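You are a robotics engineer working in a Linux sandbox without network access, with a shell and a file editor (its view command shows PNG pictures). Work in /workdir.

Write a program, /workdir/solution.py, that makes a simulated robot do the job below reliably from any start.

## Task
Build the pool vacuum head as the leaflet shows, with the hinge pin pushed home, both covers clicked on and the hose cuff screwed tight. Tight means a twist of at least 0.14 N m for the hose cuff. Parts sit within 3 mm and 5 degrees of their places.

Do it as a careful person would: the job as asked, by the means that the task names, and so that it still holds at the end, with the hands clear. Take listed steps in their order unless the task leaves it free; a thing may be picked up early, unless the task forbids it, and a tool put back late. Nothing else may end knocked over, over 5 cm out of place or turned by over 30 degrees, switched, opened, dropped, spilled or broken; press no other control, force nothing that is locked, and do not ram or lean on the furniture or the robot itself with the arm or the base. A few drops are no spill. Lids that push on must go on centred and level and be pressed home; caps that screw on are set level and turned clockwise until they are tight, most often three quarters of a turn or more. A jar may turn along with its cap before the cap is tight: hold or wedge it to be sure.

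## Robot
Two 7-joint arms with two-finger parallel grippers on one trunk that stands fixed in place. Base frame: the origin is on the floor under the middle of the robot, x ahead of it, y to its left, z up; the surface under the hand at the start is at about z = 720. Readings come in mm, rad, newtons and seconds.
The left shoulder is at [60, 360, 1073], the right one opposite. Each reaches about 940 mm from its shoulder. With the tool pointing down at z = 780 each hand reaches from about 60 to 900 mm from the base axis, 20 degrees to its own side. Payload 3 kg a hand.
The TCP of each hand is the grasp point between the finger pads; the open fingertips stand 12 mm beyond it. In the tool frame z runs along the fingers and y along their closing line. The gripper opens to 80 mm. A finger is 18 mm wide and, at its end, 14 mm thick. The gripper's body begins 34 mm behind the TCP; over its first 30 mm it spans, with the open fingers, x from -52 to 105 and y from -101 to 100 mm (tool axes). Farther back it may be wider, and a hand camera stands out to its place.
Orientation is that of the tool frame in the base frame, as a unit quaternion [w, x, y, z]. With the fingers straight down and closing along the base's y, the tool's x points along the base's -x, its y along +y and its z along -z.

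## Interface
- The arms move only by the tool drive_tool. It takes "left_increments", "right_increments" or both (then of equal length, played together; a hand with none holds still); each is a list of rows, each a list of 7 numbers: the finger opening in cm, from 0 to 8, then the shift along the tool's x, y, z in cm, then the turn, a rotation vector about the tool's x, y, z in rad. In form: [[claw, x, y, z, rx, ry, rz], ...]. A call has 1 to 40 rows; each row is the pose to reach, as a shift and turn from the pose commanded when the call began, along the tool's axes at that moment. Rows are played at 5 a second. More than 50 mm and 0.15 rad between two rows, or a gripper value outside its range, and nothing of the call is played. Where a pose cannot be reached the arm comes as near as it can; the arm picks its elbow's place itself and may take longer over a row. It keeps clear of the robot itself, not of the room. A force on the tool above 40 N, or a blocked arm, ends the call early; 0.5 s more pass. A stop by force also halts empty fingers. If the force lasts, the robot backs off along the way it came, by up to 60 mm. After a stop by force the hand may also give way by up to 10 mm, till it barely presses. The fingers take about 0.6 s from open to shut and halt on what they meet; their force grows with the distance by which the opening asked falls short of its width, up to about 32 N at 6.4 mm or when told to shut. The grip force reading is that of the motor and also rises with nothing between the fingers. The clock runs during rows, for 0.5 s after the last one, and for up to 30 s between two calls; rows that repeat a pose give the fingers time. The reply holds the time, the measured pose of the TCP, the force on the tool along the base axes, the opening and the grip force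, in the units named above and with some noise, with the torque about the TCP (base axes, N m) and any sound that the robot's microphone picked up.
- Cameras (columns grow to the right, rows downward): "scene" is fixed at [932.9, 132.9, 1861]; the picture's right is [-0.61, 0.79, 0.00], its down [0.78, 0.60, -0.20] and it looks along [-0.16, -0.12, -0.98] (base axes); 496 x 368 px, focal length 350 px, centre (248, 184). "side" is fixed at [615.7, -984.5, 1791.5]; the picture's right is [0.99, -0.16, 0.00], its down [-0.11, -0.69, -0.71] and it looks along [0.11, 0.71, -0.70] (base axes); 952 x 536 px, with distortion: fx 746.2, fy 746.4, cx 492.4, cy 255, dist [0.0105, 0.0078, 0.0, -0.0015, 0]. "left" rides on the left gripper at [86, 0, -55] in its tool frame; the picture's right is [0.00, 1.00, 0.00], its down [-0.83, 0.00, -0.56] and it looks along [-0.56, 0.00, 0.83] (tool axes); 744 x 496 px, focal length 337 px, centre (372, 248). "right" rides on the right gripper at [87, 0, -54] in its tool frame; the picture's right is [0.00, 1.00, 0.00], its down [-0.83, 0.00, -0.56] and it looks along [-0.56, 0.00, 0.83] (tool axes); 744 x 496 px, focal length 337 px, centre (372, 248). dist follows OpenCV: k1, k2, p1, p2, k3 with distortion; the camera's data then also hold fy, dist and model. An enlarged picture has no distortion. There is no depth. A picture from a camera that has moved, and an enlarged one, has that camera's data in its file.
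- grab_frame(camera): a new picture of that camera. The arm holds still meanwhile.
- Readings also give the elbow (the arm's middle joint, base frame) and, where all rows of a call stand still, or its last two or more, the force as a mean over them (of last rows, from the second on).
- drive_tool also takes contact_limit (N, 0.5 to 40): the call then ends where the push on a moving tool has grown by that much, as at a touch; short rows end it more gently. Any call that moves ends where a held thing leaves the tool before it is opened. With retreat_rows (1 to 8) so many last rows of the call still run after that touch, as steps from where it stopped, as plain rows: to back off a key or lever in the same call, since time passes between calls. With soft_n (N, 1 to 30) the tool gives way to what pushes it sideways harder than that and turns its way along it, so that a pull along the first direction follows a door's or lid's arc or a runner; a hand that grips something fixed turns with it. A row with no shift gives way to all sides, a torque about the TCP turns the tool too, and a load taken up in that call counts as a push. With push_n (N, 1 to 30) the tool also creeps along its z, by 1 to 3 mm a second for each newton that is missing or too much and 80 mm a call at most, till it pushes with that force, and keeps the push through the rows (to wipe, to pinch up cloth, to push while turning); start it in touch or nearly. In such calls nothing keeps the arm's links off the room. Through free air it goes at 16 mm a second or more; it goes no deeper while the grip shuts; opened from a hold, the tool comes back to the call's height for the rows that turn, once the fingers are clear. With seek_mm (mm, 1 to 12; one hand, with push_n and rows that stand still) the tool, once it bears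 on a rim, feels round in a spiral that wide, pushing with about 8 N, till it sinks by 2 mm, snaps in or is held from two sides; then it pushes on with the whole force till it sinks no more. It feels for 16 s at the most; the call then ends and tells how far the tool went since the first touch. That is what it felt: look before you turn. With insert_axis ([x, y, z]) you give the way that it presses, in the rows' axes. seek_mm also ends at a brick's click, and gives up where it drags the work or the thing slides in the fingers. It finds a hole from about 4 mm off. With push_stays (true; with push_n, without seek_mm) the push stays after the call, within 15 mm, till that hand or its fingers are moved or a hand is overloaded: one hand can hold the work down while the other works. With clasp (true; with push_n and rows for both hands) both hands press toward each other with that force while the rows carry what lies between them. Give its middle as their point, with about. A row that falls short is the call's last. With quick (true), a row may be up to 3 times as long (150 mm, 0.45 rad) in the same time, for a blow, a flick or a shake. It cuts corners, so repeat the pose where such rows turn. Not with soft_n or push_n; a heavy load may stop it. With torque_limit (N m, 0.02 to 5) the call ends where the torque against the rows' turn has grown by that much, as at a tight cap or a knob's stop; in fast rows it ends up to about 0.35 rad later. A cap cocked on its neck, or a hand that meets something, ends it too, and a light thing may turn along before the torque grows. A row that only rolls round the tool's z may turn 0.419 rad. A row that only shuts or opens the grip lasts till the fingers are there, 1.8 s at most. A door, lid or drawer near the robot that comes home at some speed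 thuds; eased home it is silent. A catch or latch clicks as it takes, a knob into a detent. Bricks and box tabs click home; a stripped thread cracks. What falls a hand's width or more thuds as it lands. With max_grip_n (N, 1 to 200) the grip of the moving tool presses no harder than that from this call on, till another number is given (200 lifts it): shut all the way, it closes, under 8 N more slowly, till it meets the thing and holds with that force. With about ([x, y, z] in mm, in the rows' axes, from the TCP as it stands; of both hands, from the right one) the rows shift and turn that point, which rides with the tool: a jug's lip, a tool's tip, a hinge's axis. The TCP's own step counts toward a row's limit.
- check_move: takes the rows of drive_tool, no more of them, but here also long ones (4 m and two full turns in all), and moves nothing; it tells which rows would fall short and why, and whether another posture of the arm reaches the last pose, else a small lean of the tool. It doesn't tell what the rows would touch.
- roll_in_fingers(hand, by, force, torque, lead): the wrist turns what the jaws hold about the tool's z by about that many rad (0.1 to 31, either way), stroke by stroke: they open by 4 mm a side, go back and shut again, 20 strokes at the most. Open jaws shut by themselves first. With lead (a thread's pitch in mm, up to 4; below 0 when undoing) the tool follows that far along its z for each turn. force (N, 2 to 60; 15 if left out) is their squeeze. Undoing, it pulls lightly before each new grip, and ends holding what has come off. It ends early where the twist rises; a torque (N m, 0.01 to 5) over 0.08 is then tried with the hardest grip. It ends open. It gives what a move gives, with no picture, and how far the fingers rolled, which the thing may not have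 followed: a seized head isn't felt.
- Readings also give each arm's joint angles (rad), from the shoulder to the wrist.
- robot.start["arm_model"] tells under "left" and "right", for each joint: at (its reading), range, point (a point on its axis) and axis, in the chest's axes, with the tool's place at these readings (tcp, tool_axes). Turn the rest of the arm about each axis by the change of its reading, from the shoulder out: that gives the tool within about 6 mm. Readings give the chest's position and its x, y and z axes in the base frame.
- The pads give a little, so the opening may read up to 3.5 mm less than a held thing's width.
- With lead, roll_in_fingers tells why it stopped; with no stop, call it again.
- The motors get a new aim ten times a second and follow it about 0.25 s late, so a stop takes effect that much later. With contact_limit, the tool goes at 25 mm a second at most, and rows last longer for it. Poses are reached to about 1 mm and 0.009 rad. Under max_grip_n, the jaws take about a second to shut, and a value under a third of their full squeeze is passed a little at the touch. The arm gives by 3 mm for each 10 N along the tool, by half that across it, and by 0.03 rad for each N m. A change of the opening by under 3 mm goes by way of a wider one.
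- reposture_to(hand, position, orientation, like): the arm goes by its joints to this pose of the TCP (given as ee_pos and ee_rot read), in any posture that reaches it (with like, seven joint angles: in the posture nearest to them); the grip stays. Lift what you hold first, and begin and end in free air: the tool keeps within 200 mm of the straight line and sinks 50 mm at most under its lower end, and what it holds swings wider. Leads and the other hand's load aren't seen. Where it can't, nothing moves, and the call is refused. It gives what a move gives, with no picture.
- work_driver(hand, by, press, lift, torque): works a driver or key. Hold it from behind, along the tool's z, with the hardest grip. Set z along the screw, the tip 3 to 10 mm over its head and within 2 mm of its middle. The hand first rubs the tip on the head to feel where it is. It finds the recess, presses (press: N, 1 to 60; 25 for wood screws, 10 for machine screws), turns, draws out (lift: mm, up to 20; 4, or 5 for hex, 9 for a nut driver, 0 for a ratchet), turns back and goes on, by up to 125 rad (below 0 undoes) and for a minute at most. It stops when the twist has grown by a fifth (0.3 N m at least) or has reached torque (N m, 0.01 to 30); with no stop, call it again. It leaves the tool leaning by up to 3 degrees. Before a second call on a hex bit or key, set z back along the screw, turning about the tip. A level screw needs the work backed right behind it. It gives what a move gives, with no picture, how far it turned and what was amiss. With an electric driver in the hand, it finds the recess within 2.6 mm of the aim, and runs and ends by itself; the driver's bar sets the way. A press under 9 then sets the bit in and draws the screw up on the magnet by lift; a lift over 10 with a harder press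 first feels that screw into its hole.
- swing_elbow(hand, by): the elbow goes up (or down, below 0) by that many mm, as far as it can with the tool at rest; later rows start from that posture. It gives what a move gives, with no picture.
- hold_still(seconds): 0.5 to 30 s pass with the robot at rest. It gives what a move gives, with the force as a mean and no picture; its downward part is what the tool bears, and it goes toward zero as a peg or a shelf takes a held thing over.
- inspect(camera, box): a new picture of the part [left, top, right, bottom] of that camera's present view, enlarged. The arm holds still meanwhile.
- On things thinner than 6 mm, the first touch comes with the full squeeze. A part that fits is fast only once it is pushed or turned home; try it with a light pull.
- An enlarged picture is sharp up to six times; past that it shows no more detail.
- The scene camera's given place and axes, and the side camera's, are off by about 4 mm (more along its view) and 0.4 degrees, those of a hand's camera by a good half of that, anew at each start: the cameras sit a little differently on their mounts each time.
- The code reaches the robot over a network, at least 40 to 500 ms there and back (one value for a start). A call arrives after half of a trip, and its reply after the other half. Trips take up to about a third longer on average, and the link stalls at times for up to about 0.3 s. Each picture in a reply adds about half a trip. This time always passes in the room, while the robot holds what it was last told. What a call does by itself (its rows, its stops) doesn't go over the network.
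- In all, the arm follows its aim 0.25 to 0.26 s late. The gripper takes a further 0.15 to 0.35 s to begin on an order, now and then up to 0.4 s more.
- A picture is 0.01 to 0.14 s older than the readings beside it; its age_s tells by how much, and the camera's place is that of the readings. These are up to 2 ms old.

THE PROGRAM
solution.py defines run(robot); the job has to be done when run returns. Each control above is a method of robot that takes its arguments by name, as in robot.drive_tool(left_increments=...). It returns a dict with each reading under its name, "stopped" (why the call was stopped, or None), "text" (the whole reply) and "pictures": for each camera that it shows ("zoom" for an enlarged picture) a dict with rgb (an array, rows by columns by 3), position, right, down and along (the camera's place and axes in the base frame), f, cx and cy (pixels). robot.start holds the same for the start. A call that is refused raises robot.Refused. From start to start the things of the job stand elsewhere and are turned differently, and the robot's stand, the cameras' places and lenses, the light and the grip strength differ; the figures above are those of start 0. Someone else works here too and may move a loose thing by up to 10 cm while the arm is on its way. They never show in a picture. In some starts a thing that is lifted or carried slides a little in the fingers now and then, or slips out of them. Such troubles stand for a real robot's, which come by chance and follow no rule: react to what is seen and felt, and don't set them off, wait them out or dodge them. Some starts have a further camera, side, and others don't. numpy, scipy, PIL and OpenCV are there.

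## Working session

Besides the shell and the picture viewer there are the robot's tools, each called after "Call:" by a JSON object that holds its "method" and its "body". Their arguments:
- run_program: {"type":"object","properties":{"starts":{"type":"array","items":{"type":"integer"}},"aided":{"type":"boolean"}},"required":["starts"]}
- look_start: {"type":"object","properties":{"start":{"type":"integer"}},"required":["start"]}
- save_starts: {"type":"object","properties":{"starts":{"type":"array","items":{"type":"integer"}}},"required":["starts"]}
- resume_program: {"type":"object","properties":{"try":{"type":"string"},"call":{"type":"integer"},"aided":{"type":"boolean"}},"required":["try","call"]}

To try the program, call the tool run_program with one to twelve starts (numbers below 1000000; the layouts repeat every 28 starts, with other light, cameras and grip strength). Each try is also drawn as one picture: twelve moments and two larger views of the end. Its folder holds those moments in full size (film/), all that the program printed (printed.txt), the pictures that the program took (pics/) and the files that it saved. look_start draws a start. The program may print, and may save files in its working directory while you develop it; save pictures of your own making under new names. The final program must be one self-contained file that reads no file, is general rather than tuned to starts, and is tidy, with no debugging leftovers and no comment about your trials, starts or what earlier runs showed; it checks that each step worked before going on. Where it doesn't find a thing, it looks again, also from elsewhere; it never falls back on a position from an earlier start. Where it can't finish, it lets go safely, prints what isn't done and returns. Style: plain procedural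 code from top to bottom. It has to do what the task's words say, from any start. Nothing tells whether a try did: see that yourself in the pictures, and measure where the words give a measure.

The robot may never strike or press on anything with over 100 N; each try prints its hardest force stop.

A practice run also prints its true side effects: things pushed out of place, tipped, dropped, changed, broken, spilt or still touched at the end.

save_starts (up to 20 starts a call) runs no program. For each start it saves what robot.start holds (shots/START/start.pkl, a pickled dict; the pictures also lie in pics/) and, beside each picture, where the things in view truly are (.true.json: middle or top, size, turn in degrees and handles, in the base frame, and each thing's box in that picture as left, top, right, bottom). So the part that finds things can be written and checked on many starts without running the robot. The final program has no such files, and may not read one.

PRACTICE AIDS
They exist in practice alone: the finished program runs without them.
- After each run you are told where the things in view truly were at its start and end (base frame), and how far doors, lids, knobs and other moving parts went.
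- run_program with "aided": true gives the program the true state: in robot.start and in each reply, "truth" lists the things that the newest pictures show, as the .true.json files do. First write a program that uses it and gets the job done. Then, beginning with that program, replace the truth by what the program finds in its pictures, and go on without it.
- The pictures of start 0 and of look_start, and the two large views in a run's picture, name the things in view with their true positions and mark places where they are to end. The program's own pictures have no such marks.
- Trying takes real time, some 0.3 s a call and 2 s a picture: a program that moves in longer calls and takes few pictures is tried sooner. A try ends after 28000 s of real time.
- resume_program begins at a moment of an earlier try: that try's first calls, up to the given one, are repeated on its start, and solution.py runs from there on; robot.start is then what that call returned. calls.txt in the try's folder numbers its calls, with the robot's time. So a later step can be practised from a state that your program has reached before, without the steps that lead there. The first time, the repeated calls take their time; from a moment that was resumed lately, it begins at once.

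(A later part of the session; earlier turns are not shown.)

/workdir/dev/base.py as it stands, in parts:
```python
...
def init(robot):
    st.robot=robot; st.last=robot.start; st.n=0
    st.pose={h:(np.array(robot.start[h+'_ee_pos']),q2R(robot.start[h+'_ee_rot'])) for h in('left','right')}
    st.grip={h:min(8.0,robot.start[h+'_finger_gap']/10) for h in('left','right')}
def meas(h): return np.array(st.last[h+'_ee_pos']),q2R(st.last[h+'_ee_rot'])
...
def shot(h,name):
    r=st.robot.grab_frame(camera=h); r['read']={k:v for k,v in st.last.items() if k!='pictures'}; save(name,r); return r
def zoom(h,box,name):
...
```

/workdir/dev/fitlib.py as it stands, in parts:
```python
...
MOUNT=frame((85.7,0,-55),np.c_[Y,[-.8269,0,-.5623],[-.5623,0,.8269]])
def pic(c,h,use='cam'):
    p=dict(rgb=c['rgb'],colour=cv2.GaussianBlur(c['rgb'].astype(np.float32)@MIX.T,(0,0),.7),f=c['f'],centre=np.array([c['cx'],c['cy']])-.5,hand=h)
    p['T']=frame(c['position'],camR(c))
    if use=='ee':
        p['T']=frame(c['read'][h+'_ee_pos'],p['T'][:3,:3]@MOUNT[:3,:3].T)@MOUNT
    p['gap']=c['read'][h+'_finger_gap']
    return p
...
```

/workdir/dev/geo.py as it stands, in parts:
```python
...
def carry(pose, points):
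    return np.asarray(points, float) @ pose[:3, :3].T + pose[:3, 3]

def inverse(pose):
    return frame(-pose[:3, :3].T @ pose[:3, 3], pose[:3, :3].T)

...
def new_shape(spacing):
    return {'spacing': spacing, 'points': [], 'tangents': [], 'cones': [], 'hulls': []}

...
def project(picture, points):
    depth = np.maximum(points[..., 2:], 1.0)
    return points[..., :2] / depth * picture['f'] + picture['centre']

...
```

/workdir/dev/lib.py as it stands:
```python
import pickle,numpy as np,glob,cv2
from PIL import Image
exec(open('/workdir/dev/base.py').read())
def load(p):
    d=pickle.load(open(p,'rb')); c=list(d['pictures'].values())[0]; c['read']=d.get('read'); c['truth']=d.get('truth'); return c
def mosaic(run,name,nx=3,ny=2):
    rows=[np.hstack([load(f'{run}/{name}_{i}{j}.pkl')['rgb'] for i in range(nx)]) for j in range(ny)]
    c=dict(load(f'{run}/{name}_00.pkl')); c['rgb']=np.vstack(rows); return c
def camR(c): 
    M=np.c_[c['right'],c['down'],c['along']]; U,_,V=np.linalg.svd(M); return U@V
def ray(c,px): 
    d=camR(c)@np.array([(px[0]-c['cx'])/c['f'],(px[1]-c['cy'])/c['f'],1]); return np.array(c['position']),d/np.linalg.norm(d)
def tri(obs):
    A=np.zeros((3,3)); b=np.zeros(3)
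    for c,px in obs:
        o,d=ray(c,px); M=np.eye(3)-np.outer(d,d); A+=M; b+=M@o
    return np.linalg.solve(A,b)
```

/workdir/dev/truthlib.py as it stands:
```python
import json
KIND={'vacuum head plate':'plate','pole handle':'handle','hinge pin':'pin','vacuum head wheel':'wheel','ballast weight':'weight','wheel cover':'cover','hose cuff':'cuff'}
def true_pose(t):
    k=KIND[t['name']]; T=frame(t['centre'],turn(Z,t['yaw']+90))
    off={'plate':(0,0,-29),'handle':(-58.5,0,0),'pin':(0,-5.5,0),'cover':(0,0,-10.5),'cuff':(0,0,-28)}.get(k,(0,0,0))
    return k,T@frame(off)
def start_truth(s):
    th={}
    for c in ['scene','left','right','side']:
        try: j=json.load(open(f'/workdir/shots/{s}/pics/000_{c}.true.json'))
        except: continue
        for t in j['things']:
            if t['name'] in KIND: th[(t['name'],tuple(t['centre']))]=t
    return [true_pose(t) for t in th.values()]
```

View /workdir/m0.png

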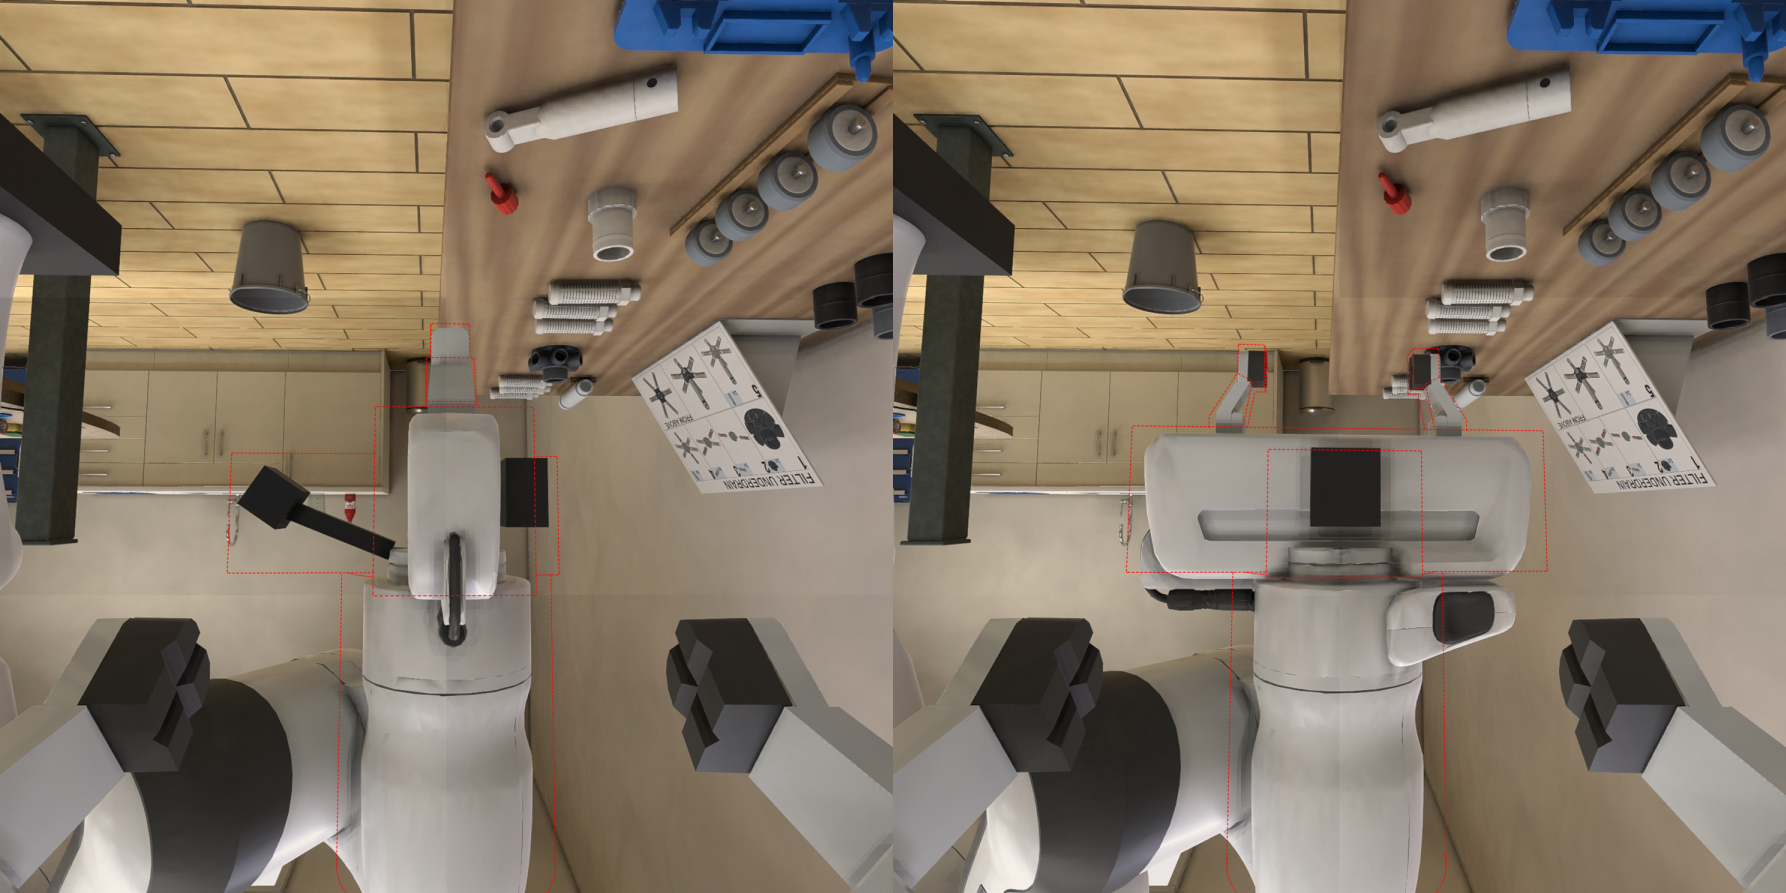

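```bash
cd /workdir; cat > dev/t7.py <<'EOF'
exec(open('dev/fitlib.py').read())
def feat(px):
    l=np.log(np.median(px.reshape(-1,3).astype(float),0)+4); return np.round([l[0]-l[2],l[1]-(l[0]+l[2])/2,l.mean()],2)
for f in ['007_start3/hh','007_start3/h1','007_start3/p0','007_start3/p2','007_start3/p3','009_start3/b-69','009_start3/k-100','009_start3/kk100','010_start3/c0','010_start3/c1']:
    c=load(f'runs/{f}.pkl'); h='left' if '009' in f else 'right'; p=pic(c,h); g=p['gap']/2
    o=[]
    for P in [(9,g+17,-14),(9,-g-17,-14),(9,g+5,0)]:
        u=project(p,carry(inverse(MOUNT),P)).round().astype(int); o.append(feat(c['rgb'][u[1]-3:u[1]+4,u[0]-3:u[0]+4]))
    l=np.log(c['rgb'].astype(float)+4); w=l[...,0]-l[...,2]; gr=l[...,1]-(l[...,0]+l[...,2])/2
    t=(w>.25)&(w<.9)&(gr<.25)&(gr>-.1)
    print(f,*o,'table',feat(c['rgb'][t]),t.mean().round(2))
EOF
python dev/t7.py
```

```text
007_start3/hh [0.07 0.01 4.92] [0.1  0.01 4.8 ] [0.13 0.02 3.65] table [0.42 0.02 4.62] 0.59
007_start3/h1 [-0.01  0.    5.05] [-0.01 -0.01  5.03] [-0.07 -0.01  3.75] table [0.44 0.02 4.75] 0.25
007_start3/p0 [0.14 0.   4.77] [ 0.1  -0.01  4.78] [0.22 0.01 3.58] table [0.4  0.02 4.68] 0.69
007_start3/p2 [ 0.   -0.02  4.8 ] [-0.03 -0.03  4.8 ] [ 0.03 -0.04  3.53] table [0.41 0.01 4.64] 0.26
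007_start3/p3 [ 0.01 -0.02  4.84] [-0.11 -0.04  4.79] [-0.03 -0.04  3.58] table [0.41 0.01 4.66] 0.14
009_start3/b-69 [-0.03 -0.02  4.99] [-0.05 -0.03  5.  ] [-0.14 -0.07  3.71] table [0.46 0.04 4.85] 0.22
009_start3/k-100 [0.25 0.05 4.88] [0.24 0.04 4.92] [0.42 0.06 3.6 ] table [0.44 0.02 4.88] 0.2
009_start3/kk100 [0.19 0.03 4.92] [0.13 0.01 5.02] [0.32 0.02 3.72] table [0.46 0.03 4.9 ] 0.41
010_start3/c0 [ 0.02 -0.    4.86] [0.06 0.01 4.92] [0.1  0.   3.66] table [0.41 0.01 4.69] 0.8
010_start3/c1 [ 0.03 -0.03  4.72] [ 0.04 -0.02  4.72] [ 0.11 -0.06  3.56] table [0.46 0.07 5.05] 0.22
```

```bash
mkdir -p /workdir/src; cd /workdir/src; cat > a_shapes.py <<'EOF'
"""Builds the pool vacuum head as its leaflet shows.

Lengths are in mm and angles in degrees. A pose is a 4 x 4 matrix, in the base frame unless said otherwise.
Parts are found by their colour and outline, and measured by fitting their edges to the hand cameras' pictures.
"""
from functools import lru_cache
from itertools import product

import cv2
import numpy as np
from scipy.ndimage import gaussian_filter1d
from scipy.spatial import ConvexHull
from scipy.spatial.transform import Rotation

X, Y, Z = np.eye(3)
LEVEL = np.eye(3)
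DOWN = np.diag([-1.0, 1.0, -1.0])
SIDE = {'left': 1, 'right': -1}


# ---------------------------------------------------------------- Frames

def turn(axis, degrees=1):
    return Rotation.from_rotvec(np.asarray(axis, float) * np.radians(degrees)).as_matrix()


def frame(position=(0, 0, 0), rotation=LEVEL):
    pose = np.eye(4)
    pose[:3, :3], pose[:3, 3] = rotation, position
    return pose


def spin(axis, degrees):
    return frame(rotation=turn(axis, degrees))


def raised(pose, height):
    return frame(height * Z) @ pose


def carry(pose, points):
    return np.asarray(points, float) @ pose[:3, :3].T + pose[:3, 3]


def inverse(pose):
    return frame(-pose[:3, :3].T @ pose[:3, 3], pose[:3, :3].T)


def unit(vectors):
    return vectors / (np.linalg.norm(vectors, axis=-1, keepdims=True) + 1e-12)


def offset(start, end):
    """The shift and the rotation vector that lead from one pose to another, along the axes of the first."""
    step = inverse(start) @ end
    return np.r_[step[:3, 3], Rotation.from_matrix(step[:3, :3]).as_rotvec(degrees=True)]


def nudged(pose, step):
    return pose @ frame(step[:3], turn(step[3:]))


def apart(start, end):
    """The distance and the angle between two poses."""
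    return np.linalg.norm(offset(start, end).reshape(2, 3), axis=1)


# ---------------------------------------------------------------- Shapes: convex pieces, and points along their edges

def new_shape(spacing):
    return {'spacing': spacing, 'points': [], 'tangents': [], 'cones': [], 'hulls': []}


def add_line(shape, a, b):
    count = max(1, round(np.linalg.norm(b - a) / shape['spacing']))
    shape['points'] += list(a + np.outer((np.arange(count) + 0.5) / count, b - a))
    shape['tangents'] += [unit(b - a)] * count


def add_loop(shape, corners):
    for a, b in zip(corners, np.roll(corners, 1, 0)):
        add_line(shape, a, b)


def spokes(axis, count):
    first = unit(np.cross(axis, Z if abs(axis[2]) < 0.9 else X))
    angles = np.arange(count) * 2 * np.pi / count
    return np.outer(np.cos(angles), first) + np.outer(np.sin(angles), np.cross(axis, first))


def add_ring(shape, centre, axis, radius):
    out = spokes(axis, max(8, round(2 * np.pi * radius / shape['spacing'])))
    shape['points'] += list(np.asarray(centre) + radius * out)
    shape['tangents'] += list(np.cross(axis, out))


def add_prism(shape, corners, lift, edges=True):
    corners = np.asarray(corners, float)
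    shape['hulls'].append(np.vstack([corners, corners + lift]))
    if edges:
        add_loop(shape, corners)
        add_loop(shape, corners + lift)
        for corner in corners:
            add_line(shape, corner, corner + lift)


def rectangle(x0, x1, y0, y1, z):
    return np.array([[x0, y0, z], [x1, y0, z], [x1, y1, z], [x0, y1, z]], float)


def add_box(shape, x0, x1, y0, y1, z0, z1, edges=True):
    add_prism(shape, rectangle(x0, x1, y0, y1, z0), (z1 - z0) * Z, edges)


def add_lathe(shape, origin, axis, profile):
    """A round piece; the profile lists (distance along the axis, radius)."""
    for along, radius in profile:
        add_ring(shape, origin + along * axis, axis, radius)
    for (t0, r0), (t1, r1) in zip(profile, profile[1:]):
        if t1 > t0:
            a, b, out = origin + t0 * axis, origin + t1 * axis, spokes(axis, 16)
            shape['cones'].append((a, b, r0, r1))
            shape['hulls'].append(np.vstack([a + r0 * out, b + r1 * out]))


def add_sheet(shape, half_x, half_y, corner, z0, z1, windows):
    """A flat piece with round corners and a grid of windows (x0, x1, y0, y1)."""
    quarter = [(half_x - corner + corner * np.cos(a), half_y - corner + corner * np.sin(a))
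               for a in np.linspace(0, np.pi / 2, 5)]
    half = quarter + [(-x, y) for x, y in quarter[::-1]]
    rim = half + [(-x, -y) for x, y in half]
    for z in (z0, z1):
        add_loop(shape, np.array([(x, y, z) for x, y in rim]))
        for window in windows:
            add_loop(shape, rectangle(*window, z))
    xs = [-half_x, *sorted({x for window in windows for x in window[:2]}), half_x]
    ys = [-half_y, *sorted({y for window in windows for y in window[2:]}), half_y]
    for y0, y1 in zip(ys[::2], ys[1::2]):
        corners = [(x, y) for x, y in rim if y0 - 0.01 < y < y1 + 0.01]
        corners += [(x, y) for x in (-half_x, half_x) for y in (y0, y1) if abs(y) < half_y]
        add_prism(shape, [(x, y, z0) for x, y in corners], (z1 - z0) * Z, False)
    for (y0, y1), (x0, x1) in product(zip(ys[1::2], ys[2::2]), zip(xs[::2], xs[1::2])):
        add_box(shape, x0, x1, y0, y1, z0, z1, False)


def finish(shape):
    """Adds the pieces' bounding planes, their corners and a skin of points on their faces."""
    chance = np.random.default_rng(0)
    hulls = [ConvexHull(corners) for corners in shape['hulls']]
    triangles = np.vstack([hull.points[hull.simplices] for hull in hulls])
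    areas = np.linalg.norm(np.cross(triangles[:, 1] - triangles[:, 0], triangles[:, 2] - triangles[:, 0]), axis=1) / 2
    chosen = triangles[chance.choice(len(areas), int(areas.sum() / (2 * shape['spacing']) ** 2), p=areas / areas.sum())]
    shape['skin'] = np.einsum('nk,nkj->nj', chance.dirichlet((1, 1, 1), len(chosen)), chosen)
    shape['planes'] = [np.unique(hull.equations.round(4), axis=0) for hull in hulls]
    shape['points'], shape['tangents'] = np.array(shape['points']), np.array(shape['tangents'])
    shape['corners'] = np.vstack(shape['hulls'])
    shape['middle'] = (shape['corners'].min(0) + shape['corners'].max(0)) / 2
    shape['radius'] = np.linalg.norm(shape['corners'] - shape['middle'], axis=1).max()
    return shape


def plate_shape():
    """The origin is on the table under the middle; x runs from the port to the handle's rest."""
    shape, top = new_shape(3), 14.1
    slots = list(product((-55, 55), (-100, 100)))
    add_sheet(shape, 90, 150, 14, 9.3, top, [(x - 23.6, x + 23.6, y - 11.3, y + 11.3) for x, y in slots])
    prong = [(4.6, top), (17.75, top), (12, 31.9), (6.25, 31.9), (4.6, 28.8)]
    for (x, y), side in product(slots, (-1, 1)):
        add_box(shape, x - 4.6, x + 4.6, y + side * 11.3, y + side * 18, top, 18.5)
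        for end in (-1, 1):
            add_prism(shape, [(x + end * along, y + side * 11.3, z) for along, z in prong], side * 6.7 * Y)
    for y in (-131, -69, 69, 131):
        for side in (-1, 1):
            add_box(shape, -31.7, 31.7, y + side * 11, y + side * 13.65, top, 19.9, False)
            add_box(shape, side * 29, side * 31.7, y - 13.65, y + 13.65, top, 19.9, False)
        for z, (half_x, half_y) in product((top, 19.9), ((29, 11), (31.7, 13.65))):
            add_loop(shape, rectangle(-half_x, half_x, y - half_y, y + half_y, z))
    for peg in ((-60, -67, 0), (60, -133, 0), (60, 67, 0), (-60, 133, 0)):
        add_lathe(shape, peg, Z, [(top, 6.45), (32.1, 6.45), (32.1, 3.95), (41, 3.95), (44.9, 2.2)])
    add_lathe(shape, (-52, 0, 0), Z, [(top, 21), (29.7, 21), (29.7, 17.76), (41.2, 17.76), (41.2, 14.5)])
    add_lathe(shape, (0, 0, 46.2), Y, [(-18.5, 5.9), (-18.5, 12), (-11, 12)])
    add_lathe(shape, (0, 0, 46.2), Y, [(11, 12), (21.7, 12)])
    for side in (-1, 1):
        add_box(shape, -11.8, 11.8, side * 11, side * 18.5, top, 44, False)
        add_box(shape, 78.4, 87.7, side * 14.7, side * 19.3, top, 43.9)
    add_box(shape, -14.3, 11.7, -11, 11, top, 34.9)
    add_box(shape, -14.3, -12, -11, 11, 34.9, 41, False)
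    add_box(shape, 78.4, 87.7, -14.7, 14.7, top, 32.3)
    return finish(shape)


def handle_shape():
    """The origin is the middle of the eye; x runs along the tube and y through the eye."""
    shape = new_shape(2)
    add_lathe(shape, (0, 0, 0), Y, [(-10, 6.2), (-10, 11), (10, 11), (10, 6.2)])
    add_box(shape, 7, 34, -10, 10, -6.5, 6.5)
    add_lathe(shape, (0, 0, 0), X, [(28, 9), (40, 13.5), (103, 13.5), (128, 13.5)])
    return finish(shape)


def pin_shape():
    """The origin is where the head meets the shaft, which runs along y."""
    shape = new_shape(1.5)
    add_lathe(shape, (0, 0, 0), Y, [(-24, 8.5), (-22, 10.3), (0, 10.3), (0, 3.9), (32, 3.9), (35, 2.3)])
    return finish(shape)


def wheel_shape():
    shape = new_shape(2)
    half = [(8, 22), (10, 20), (10, 16), (10, 4), (19, 4)]
    add_lathe(shape, (0, 0, 0), Y, [(-along, radius) for along, radius in half[::-1]] + half)
    return finish(shape)


def weight_shape():
    shape = new_shape(2)
    add_box(shape, -27.8, 27.8, -9.8, 9.8, -7.8, 7.8)
    return finish(shape)


def cover_shape():
    """The origin is the middle of the underside."""
    shape = new_shape(3)
    add_sheet(shape, 86, 46, 9.5, 0, 4, [(x - 22.5, x + 22.5, -11.6, 11.6) for x in (-55, 55)])
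    for end in (-1, 1):
        add_ring(shape, (end * 60, -end * 33, 4), Z, 4.7)
    add_box(shape, -21.5, 21.5, -7, 7, 4, 21)
    return finish(shape)


def cuff_shape():
    """The origin is the middle of the nut's mouth."""
    shape = new_shape(2)
    add_lathe(shape, (0, 0, 0), Z, [(0, 23), (17.5, 23), (17.5, 19), (45, 19.3), (56, 19), (56, 15.45)])
    return finish(shape)


@lru_cache
def hand_shape(gap):
    """The gripper in its tool frame: fingers, body, the box on its back, camera and wrist."""
    shape = new_shape(20)
    for side in (-1, 1):
        add_box(shape, -9, 9, side * gap / 2, side * (gap / 2 + 14), -10, 12)
        root = [(6, -8), (14, -4), (28, -27), (28, -40), (12, -40)]
        add_prism(shape, [(-10.5, side * (gap / 2 + out), z) for out, z in root], 21 * X)
    add_box(shape, -24, 24, -101, 101, -105, -35)
    add_box(shape, -53, -24, -19, 19, -105, -48)
    add_prism(shape, [(24, -15, -90), (96, -15, -45), (107, -15, -67), (24, -15, -110)], 30 * Y)
    add_box(shape, -50, 50, -90, 90, -240, -105)
    return finish(shape)


SHAPES = {'plate': plate_shape(), 'handle': handle_shape(), 'pin': pin_shape(), 'wheel': wheel_shape(),
          'weight': weight_shape(), 'cover': cover_shape(), 'cuff': cuff_shape()}


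# ---------------------------------------------------------------- What the leaflet and the parts' shapes tell

def grips(point, width, depths, pitches, stances=(LEVEL,), cost=0.0):
    """Ways to hold a part: (cost, tool pose in the part's frame, width between the pads)."""
    return [(cost + k / 2, frame(point, stance @ turn(Y, -pitch) @ DOWN) @ frame((0, 0, -depth)), width)
            for k, depth in enumerate(depths) for pitch in pitches for stance in stances]


def twins(*turns):
    """The turns that leave a part looking the same, from (axis, number of steps round it)."""
    found = np.eye(4)[None]
    for axis, count in turns:
        found = np.array([spin(axis, 360 * k / count) @ twin for k in range(count) for twin in found])
    return found


# The seats on the plate, in the leaflet's order.
SEATS = {'handle': [(0, 0, 46.2)],
         'pin': [(0, -19, 46.2)],
         'wheel': [(55, 100, 22.6), (55, -100, 22.6), (-55, 100, 22.6), (-55, -100, 22.6)],
         'weight': [(0, -131, 22), (0, -69, 22), (0, 69, 22), (0, 131, 22)],
         'cover': [(0, -100, 32.1), (0, 100, 32.1)],
         'cuff': [(-52, 0, 37.2)]}
# Where a part starts its way in, and where it is let go, from its seat.
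ENTRY = {'handle': 26 * Z, 'pin': -40 * Y, 'wheel': 33 * Z, 'weight': 9 * Z, 'cover': 16 * Z, 'cuff': 8 * Z}
RELEASE = {'handle': 0 * Z, 'pin': 0 * Y, 'wheel': 5.5 * Z, 'weight': 2.5 * Z, 'cover': 0 * Z, 'cuff': 0 * Z}
TWINS = {'plate': twins(), 'handle': twins(), 'pin': twins((Y, 45)), 'wheel': twins((Y, 45), (Z, 2)),
         'weight': twins((X, 2), (Z, 2)), 'cover': twins((Z, 2)), 'cuff': twins((Z, 24))}
AXES = {'pin': Y, 'wheel': Y, 'cuff': Z}
GRIPS = {'handle': grips((57, 0, 0), 27, (4.5, 7), range(-30, 31, 10),
                         [turn(X, roll) @ turn(Z, flip) for roll in range(0, 360, 6) for flip in (0, 180)]),
         'pin': grips((0, -12, 0), 20.6, (5, 7), range(-80, 81, 10), [turn(Z, 90)])
         + grips((0, -12, 0), 20.6, (5, 7), range(-80, 81, 10), [turn(Z, -90)], cost=4),
         'wheel': grips((0, 0, 0), 20, (19,), (0,))
         + grips((0, 0, 0), 44, (0, 7), range(-80, 81, 10), [turn(Z, 90)], cost=30),
         'weight': grips((0, 0, 0), 20, (11,), range(-40, 41, 5))
         + grips((0, 0, 0), 56, (11, 5), range(-90, 90, 5), [turn(Z, 90)], cost=3),
         'cover': grips((0, 0, 20.5), 14, (0,), range(-50, 51, 5))
         + grips((-12, 0, 20.5), 14, (0,), range(-50, 51, 5), [LEVEL, turn(Z, 180)], cost=2),
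         'cuff': grips((0, 0, 43), 38, (0,), range(-60, 61, 10))
         + grips((0, 0, 30), 38, (0,), [*range(-130, -30, 10), *range(40, 131, 10)], cost=5)}
# The ways a part can lie, the one that it is built in first, and the turn after which each looks the same.
RESTS = {'plate': [(LEVEL, 360)],
         'handle': [(LEVEL, 360), (turn(X, 90), 360)],
         'pin': [(LEVEL, 360), (turn(X, 90), 1)],
         'wheel': [(LEVEL, 180), (turn(X, 60.6), 360)],
         'weight': [(LEVEL, 180), (turn(X, 90), 180), (turn(Y, 90), 180)],
         'cover': [(LEVEL, 180)],
         'cuff': [(LEVEL, 1), (turn(X, 96), 360), (turn(X, 180), 1)]}
EOF
cat > b_see.py <<'EOF'


# ---------------------------------------------------------------- Seeing

CONTRAST = np.array([[0.3, 0.5, 0.2], [0.8, 0, -0.8], [-0.5, 1, -0.5]], np.float32)
TONE = np.array([[1, 0, -1], [-0.5, 1, -0.5], [1 / 3, 1 / 3, 1 / 3]], np.float32)   # warm, green, bright
WORK_AREA = rectangle(545, 1010, -520, 560, 0)


def tool_pose(reading, hand):
    return frame(reading[hand + '_ee_pos'], Rotation.from_quat(np.roll(reading[hand + '_ee_rot'], -1)).as_matrix())


def take_picture(job, hand):
    shot = job['robot'].grab_frame(camera=hand)['pictures'][hand]
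    return develop(job, hand, shot, job['reading'])


def develop(job, hand, shot, reading):
    """Prepares a picture: where it was taken from, and which pixels have which part's colour."""
    rgb, tool = shot['rgb'].astype(np.float32), tool_pose(reading, hand)
    picture = {'hand': hand, 'tool': tool, 'camera': tool @ job['mount'][hand], 'f': shot['f'],
               'centre': np.array([shot['cx'], shot['cy']]) - 0.5, 'size': np.array(rgb.shape[1::-1]),
               'gripper': hand_shape(round(reading[hand + '_finger_gap'])),
               'colour': cv2.GaussianBlur(rgb @ CONTRAST.T, (0, 0), 0.7)}
    tone = np.log(cv2.GaussianBlur(rgb, (0, 0), 0.8) + 4) @ TONE.T
    pixels = np.stack(np.meshgrid(*map(np.arange, picture['size'])), -1)
    ground = on_level(picture, pixels, job['table'])[..., :2]
    picture['area'] = ((ground > WORK_AREA[0, :2]) & (ground < WORK_AREA[2, :2])).all(-1)
    picture['area'] &= cv2.dilate(outline(picture, picture['gripper'], tool, 4), np.ones((7, 7))) == 0
    if hand not in job['wood']:
        job['wood'][hand] = np.median(tone[picture['area']], axis=0)
    warm, green, bright = np.moveaxis(tone - job['wood'][hand], -1, 0)
    wood = picture['area'] & (abs(warm) < 0.1) & (abs(green) < 0.1)
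    bright = bright - (np.median(bright[wood]) if wood.mean() > 0.03 else 0)
    blue, yellow, red = warm < -0.95, (warm > 0.5) & (green > 0.2), (warm > 0.2) & (green < -0.2)
    plain = ~(blue | yellow | red)
    grey = plain & ((warm < -0.15) | (warm < -0.05) & (bright < -0.6))
    picture['sure'] = {'plate': blue, 'cover': yellow, 'pin': red, 'cuff': grey, 'wheel': grey & (bright < 0.5),
                       'weight': grey & (bright < 0.35), 'handle': grey & (bright > -0.4)}
    picture['maybe'] = {**dict.fromkeys(SHAPES, plain), 'plate': blue, 'cover': yellow, 'pin': red}
    return picture


def project(picture, points):
    seen = (points - picture['camera'][:3, 3]) @ picture['camera'][:3, :3]
    return seen[..., :2] / np.maximum(seen[..., 2:], 1.0) * picture['f'] + picture['centre']


def on_level(picture, pixels, height):
    """Where the rays through these pixels meet a level plane."""
    slopes = (pixels - picture['centre']) / picture['f']
    rays = slopes @ picture['camera'][:3, :2].T + picture['camera'][:3, 2]
    eye = picture['camera'][:3, 3]
    return eye + rays * (height - eye[2]) / np.minimum(rays[..., 2:], -1e-3)


def outline(picture, shape, pose, pieces=None):
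    image = np.zeros(picture['size'][::-1], np.uint8)
    for corners in shape['hulls'][:pieces]:
        pixels = (project(picture, carry(pose, corners)) * 8).round().astype(np.int32)
        cv2.fillConvexPoly(image, cv2.convexHull(pixels), 1, shift=3)
    return image


def hidden(shape, pose, eye, points, margin):
    """Which points a shape, grown by the margin, hides from the eye."""
    back = inverse(pose)
    eye = carry(back, eye)
    rays = carry(back, points) - eye
    near = np.linalg.norm(np.cross(unit(rays), shape['middle'] - eye), axis=1) < shape['radius'] + 2
    covered = np.zeros(len(points), bool)
    for planes in shape['planes'] if near.any() else ():
        rate = planes[:, :3] @ rays[near].T
        cut = (margin - planes[:, :3] @ eye - planes[:, 3])[:, None] / np.where(rate == 0, 1e-12, rate)
        enter, leave = np.where(rate < 0, cut, 0).max(0), np.where(rate >= 0, cut, 1).min(0)
        covered[near] |= np.maximum(enter, 0) < np.minimum(leave, 1)
    return covered


def in_sight(picture, points, others):
    """Which points lie in the picture with neither the gripper nor another thing before them."""
    pixels, eye = project(picture, points), picture['camera'][:3, 3]
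    keep = ((pixels > 4) & (pixels < picture['size'] - 5)).all(1)
    keep[keep] = ~hidden(picture['gripper'], picture['tool'], eye, points[keep], 1.0)
    for other in others:
        keep[keep] = ~hidden(SHAPES[other['kind']], other['pose'], eye, points[keep], 0.5)
    return keep


def visible_edges(picture, kind, pose, others):
    """Points and tangents, in the part's frame, of the creases and outlines that the picture should show."""
    shape, eye = SHAPES[kind], carry(inverse(pose), picture['camera'][:3, 3])
    edges = {'spacing': shape['spacing'], 'points': [], 'tangents': []}
    for a, b, r0, r1 in shape['cones']:
        axis = unit(b - a)
        along = (eye - a) @ axis
        across = eye - a - along * axis
        cosine = (r0 + (r1 - r0) * along / np.linalg.norm(b - a)) / (np.linalg.norm(across) + 1e-9)
        for sign in (-1, 1) if abs(cosine) < 0.98 else ():
            out = cosine * unit(across) + sign * np.sqrt(1 - cosine ** 2) * np.cross(axis, unit(across))
            add_line(edges, a + r0 * out, b + r1 * out)
    points, tangents = (np.vstack([shape[key], *edges[key]]) for key in ('points', 'tangents'))
    keep = abs(np.sum(unit(points - eye) * tangents, 1)) < 0.95
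    keep[keep] = in_sight(picture, carry(pose, points[keep]), others)
    keep[keep] = ~hidden(shape, np.eye(4), eye, points[keep], -0.12)
    return points[keep], tangents[keep]


def edge_motion(picture, pose, centre, points, tangents):
    """The edge points' pixels and normals, and how far each moves along its normal as the part or the camera moves.

    The part moves along and about the axes of the centre frame; the camera along and about its own.
    """
    places, camera = carry(pose, points), picture['camera']
    pixels = project(picture, places)
    normals = unit(project(picture, carry(pose, points + 0.1 * tangents)) - pixels)[:, ::-1] * (1, -1)
    pull = np.stack([np.sum((project(picture, places + 0.01 * axis) - pixels) * normals, 1) * 100 for axis in LEVEL], 1)
    rates = [np.c_[pull @ about[:3, :3], np.radians(np.cross(places - about[:3, 3], pull)) @ about[:3, :3]]
             for about in (centre, camera)]
    return pixels, normals, rates[0], -rates[1]


def edge_strength(picture, kind, pixels, normals, offsets):
    """The contrast at these offsets along each normal, where the part's colour is close by."""
    pitch = offsets[1] - offsets[0]
    spots = (pixels[:, None] + offsets[:, None] * normals[:, None]).astype(np.float32)
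    along = (normals[:, None, ::-1] * (1, -1)).astype(np.float32)
    profile = sum(cv2.remap(picture['colour'], spots + slide * along, None, cv2.INTER_LINEAR,
                            borderMode=cv2.BORDER_REPLICATE) for slide in range(-2, 3)) / 5
    rise = gaussian_filter1d(profile, 0.6 / pitch + 0.2, axis=1, order=1, mode='nearest') / pitch
    allowed = cv2.dilate(picture['maybe'][kind].astype(np.uint8), np.ones((5, 5)))
    return np.linalg.norm(rise, axis=2) / (profile[..., 0] + 30) * cv2.remap(allowed, spots, None, cv2.INTER_NEAREST)


def crests(strength):
    """How clear an edge each local maximum of the contrast is, from 0 to 1."""
    top = (strength >= np.roll(strength, 1, 1)) & (strength > np.roll(strength, -1, 1))
    top[:, [0, -1]] = False
    return top * np.clip((strength - 0.01) / (strength + 0.03), 0, 1)


def nearest_edges(picture, kind, pixels, normals, reach):
    """For each model point: how far off along its normal the likeliest edge is, and how clear that is."""
    offsets = np.arange(-reach - 2, reach + 2.1, 0.5)
    strength = edge_strength(picture, kind, pixels, normals, offsets)
    clear = crests(strength)
    best = (clear * np.exp(-(offsets / reach) ** 2)).argmax(1).clip(1, len(offsets) - 2)
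    rows = np.arange(len(best))
    left, top, right = (strength[rows, best + k] for k in (-1, 0, 1))
    fine = np.clip((right - left) / np.maximum(2 * top - left - right, 1e-9), -1, 1) / 4
    return offsets[best] + fine, clear[rows, best]


def centre_frame(kind, pose, axes):
    return frame(carry(pose, SHAPES[kind]['middle']), axes)


def slide_to_edges(pictures, kind, pose, spread, others, axes):
    """Tries many poses within the spread, from coarse to fine, and keeps the one with the most edges under it."""
    chance = np.random.default_rng(0)
    for scale in (1, 0.4, 0.15):
        steps = np.vstack([np.zeros(6), chance.normal(size=(2000, 6))])
        merit = -0.004 * scale * np.sum(steps ** 2, 1)
        steps = steps * spread * scale
        centre = centre_frame(kind, pose, axes)
        for picture in pictures:
            points, tangents = visible_edges(picture, kind, pose, others)
            if len(points) > 10:
                some = chance.permutation(len(points))[:400]
                pixels, normals, rates, _ = edge_motion(picture, pose, centre, points[some], tangents[some])
                moves = steps @ rates.T
                reach = int(np.clip(3 * moves.std(), 4, 60))
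                clear = crests(edge_strength(picture, kind, pixels, normals, np.arange(-reach, reach + 1.0)))
                blur = max(0.8, reach / 16)
                clear = np.minimum(gaussian_filter1d(clear, blur, axis=1) * 2.5 * blur, 1)
                merit += clear[np.arange(len(some)), (moves.round().astype(int) + reach).clip(0, 2 * reach)].mean(1)
        pose = nudged(centre, steps[merit.argmax()]) @ inverse(centre) @ pose
    return pose


def fit_edges(pictures, kind, pose, spread, others, axes=LEVEL, mount_spread=(1e-4,) * 6):
    """Fits a part's pose, and if asked the camera's mount, to the pictures' edges. Also gives the share that match.

    The spread tells how far off the pose may be, along and about the given axes.
    """
    first = pose
    pose = slide_to_edges(pictures, kind, pose, np.array(spread), others, axes)
    stiffness = 1 / np.r_[spread, mount_spread] ** 2
    for reach in (4, 3, 2, 2):
        centre = centre_frame(kind, pose, axes)
        moved = np.r_[offset(centre_frame(kind, first, axes), pose @ inverse(first) @ centre_frame(kind, first, axes)),
                      np.zeros(6)]
        rows = [np.zeros((0, 14))]
        for picture in pictures:
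            points, tangents = visible_edges(picture, kind, pose, others)
            if len(points):
                pixels, normals, *rates = edge_motion(picture, pose, centre, points, tangents)
                rows.append(np.column_stack([*rates, *nearest_edges(picture, kind, pixels, normals, reach)]))
        rows = np.vstack(rows)
        if len(rows) < 20:
            return first, 0.0
        rates, gaps, clear, step = rows[:, :12], rows[:, 12], rows[:, 13], np.zeros(12)
        for _ in range(6):
            trust = 0.3 * clear / (1 + (4 * (gaps - rates @ step) / reach) ** 2)
            step = np.linalg.solve((rates.T * trust) @ rates + np.diag(stiffness),
                                   (rates.T * trust) @ gaps - stiffness * moved)
        pose = nudged(centre, step[:6]) @ inverse(centre) @ pose
        for picture in pictures:
            picture['camera'] = nudged(picture['camera'], step[6:])
    return pose, np.mean((abs(gaps - rates @ step) < 1.0) & (clear > 0.15))


def colour_share(picture, mask, kind, pose, others):
    """The share of the part's visible surface that falls on the mask."""
    points = carry(pose, SHAPES[kind]['skin'][:300])
    pixels = project(picture, points[in_sight(picture, points, others)]).round().astype(int)
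    return mask[pixels[:, 1], pixels[:, 0]].mean() if len(pixels) > 10 else 0.0


def resting(kind, rotation, spot, floor):
    """The part's pose when it lies on a floor, turned like this, with its middle over the spot."""
    shape = SHAPES[kind]
    lowest = 0 if kind == 'plate' else (shape['corners'] @ rotation[2]).min()
    return frame([*(spot[:2] - rotation[:2] @ shape['middle']), floor - lowest], rotation)


def guess_poses(picture, kind, mask, rests, floor):
    """Slides the part's outline, lying in each way, over the patches of a mask. Gives (match, pose) where it fits."""
    shape, guesses = SHAPES[kind], []
    lying = [resting(kind, turn(Z, yaw) @ rotation, np.zeros(2), floor)
             for rotation, period in rests for yaw in range(0, period, 10)]
    middles = [carry(pose, shape['middle']) for pose in lying]
    mask = cv2.morphologyEx(mask.astype(np.uint8), cv2.MORPH_OPEN, np.ones((3, 3)))
    _, labels, boxes, seeds = cv2.connectedComponentsWithStats(cv2.dilate(mask, np.ones((5, 5))))
    for label, ((x, y, wide, high, area), seed) in list(enumerate(zip(boxes, seeds)))[1:]:
        matches, pad = [], picture['size'].max()
        patch = np.pad((mask * (labels == label)).astype(np.float32), pad)
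        for pose, middle in zip(lying, middles):
            drawn = outline(picture, shape, frame(on_level(picture, seed, middle[2]) - middle) @ pose)
            if not 0 < 0.4 * drawn.sum() < area:
                break
            rim = max(2, round(np.sqrt(drawn.sum()) / 8))
            grown = cv2.dilate(drawn, np.ones((2 * rim + 1,) * 2))
            left, top, w, h = cv2.boundingRect(grown)
            inside, around = (image[top:top + h, left:left + w].astype(np.float32) for image in (drawn, grown - drawn))
            left, top = pad + x + left - round(seed[0]), pad + y + top - round(seed[1])
            matches.append(cv2.matchTemplate(patch[top:top + high + h - 1, left:left + wide + w - 1],
                                             inside / inside.sum() - around / max(around.sum(), 1), cv2.TM_CCORR))
        matches = np.array(matches)
        for _ in range(6 if len(matches) else 0):
            k, row, column = np.unravel_index(matches.argmax(), matches.shape)
            if matches[k, row, column] < 0.45:
                break
            spot = on_level(picture, np.array([x + column, y + row]), middles[k][2])
            guesses.append((matches[k, row, column], frame(spot - middles[k]) @ lying[k]))
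            size = int(0.6 * shape['radius'] * picture['f'] / np.linalg.norm(spot - picture['camera'][:3, 3]))
            alike = [apart(lying[k], pose)[1] < 50 for pose in lying[:len(matches)]]
            matches[alike, max(0, row - size):row + size, max(0, column - size):column + size] = 0
    return guesses
EOF
cat > ../dev/t8.py <<'EOF'
import pickle,time,json,sys
from PIL import Image
exec(open('/workdir/src/a_shapes.py').read()+open('/workdir/src/b_see.py').read())
exec(open('/workdir/dev/truthlib.py').read())
np.set_printoptions(suppress=True,precision=2,linewidth=200)
for k,s in SHAPES.items(): print(k,len(s['points']),len(s['skin']),len(s['hulls']),len(GRIPS.get(k,[])))
st=pickle.load(open('/workdir/shots/3/start.pkl','rb'))
print(st.keys()); print({k:v for k,v in st['pictures']['left'].items() if k!='rgb'}); print(st['left_ee_rot'],st['chest position'])
EOF
cd ..; time python dev/t8.py
```

```text
plate 3640 4577 72 0
handle 382 985 5 1680
pin 164 418 4 68
wheel 416 747 5 35
weight 184 282 1 89
cover 636 969 6 63
cuff 374 927 3 33
dict_keys(['stopped', 'text', 'time_s', 'left_ee_pos', 'left_ee_rot', 'left_force', 'left_wrist_torque', 'left_finger_gap', 'left_gripper_force', 'left_joint angles', 'left_elbow', 'right_ee_pos', 'right_ee_rot', 'right_force', 'right_wrist_torque', 'right_finger_gap', 'right_gripper_force', 'right_joint angles', 'right_elbow', 'chest position', 'chest axes', 'pictures', 'arm_model'])
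{'position': array([ 485.7,  236.2, 1023.6]), 'right': array([ 0.,  1., -0.]), 'down': array([0.83, 0.  , 0.56]), 'along': array([ 0.56, -0.  , -0.83]), 'f': 336.9, 'cx': 372.0, 'cy': 248.0, 'age_s': 0.046}
[0.0, 0.0, 1.0, 0.0] [-0.0, 0.1, 1073.0]
real	0m1.443s
user	0m1.071s
sys	0m0.254s
```

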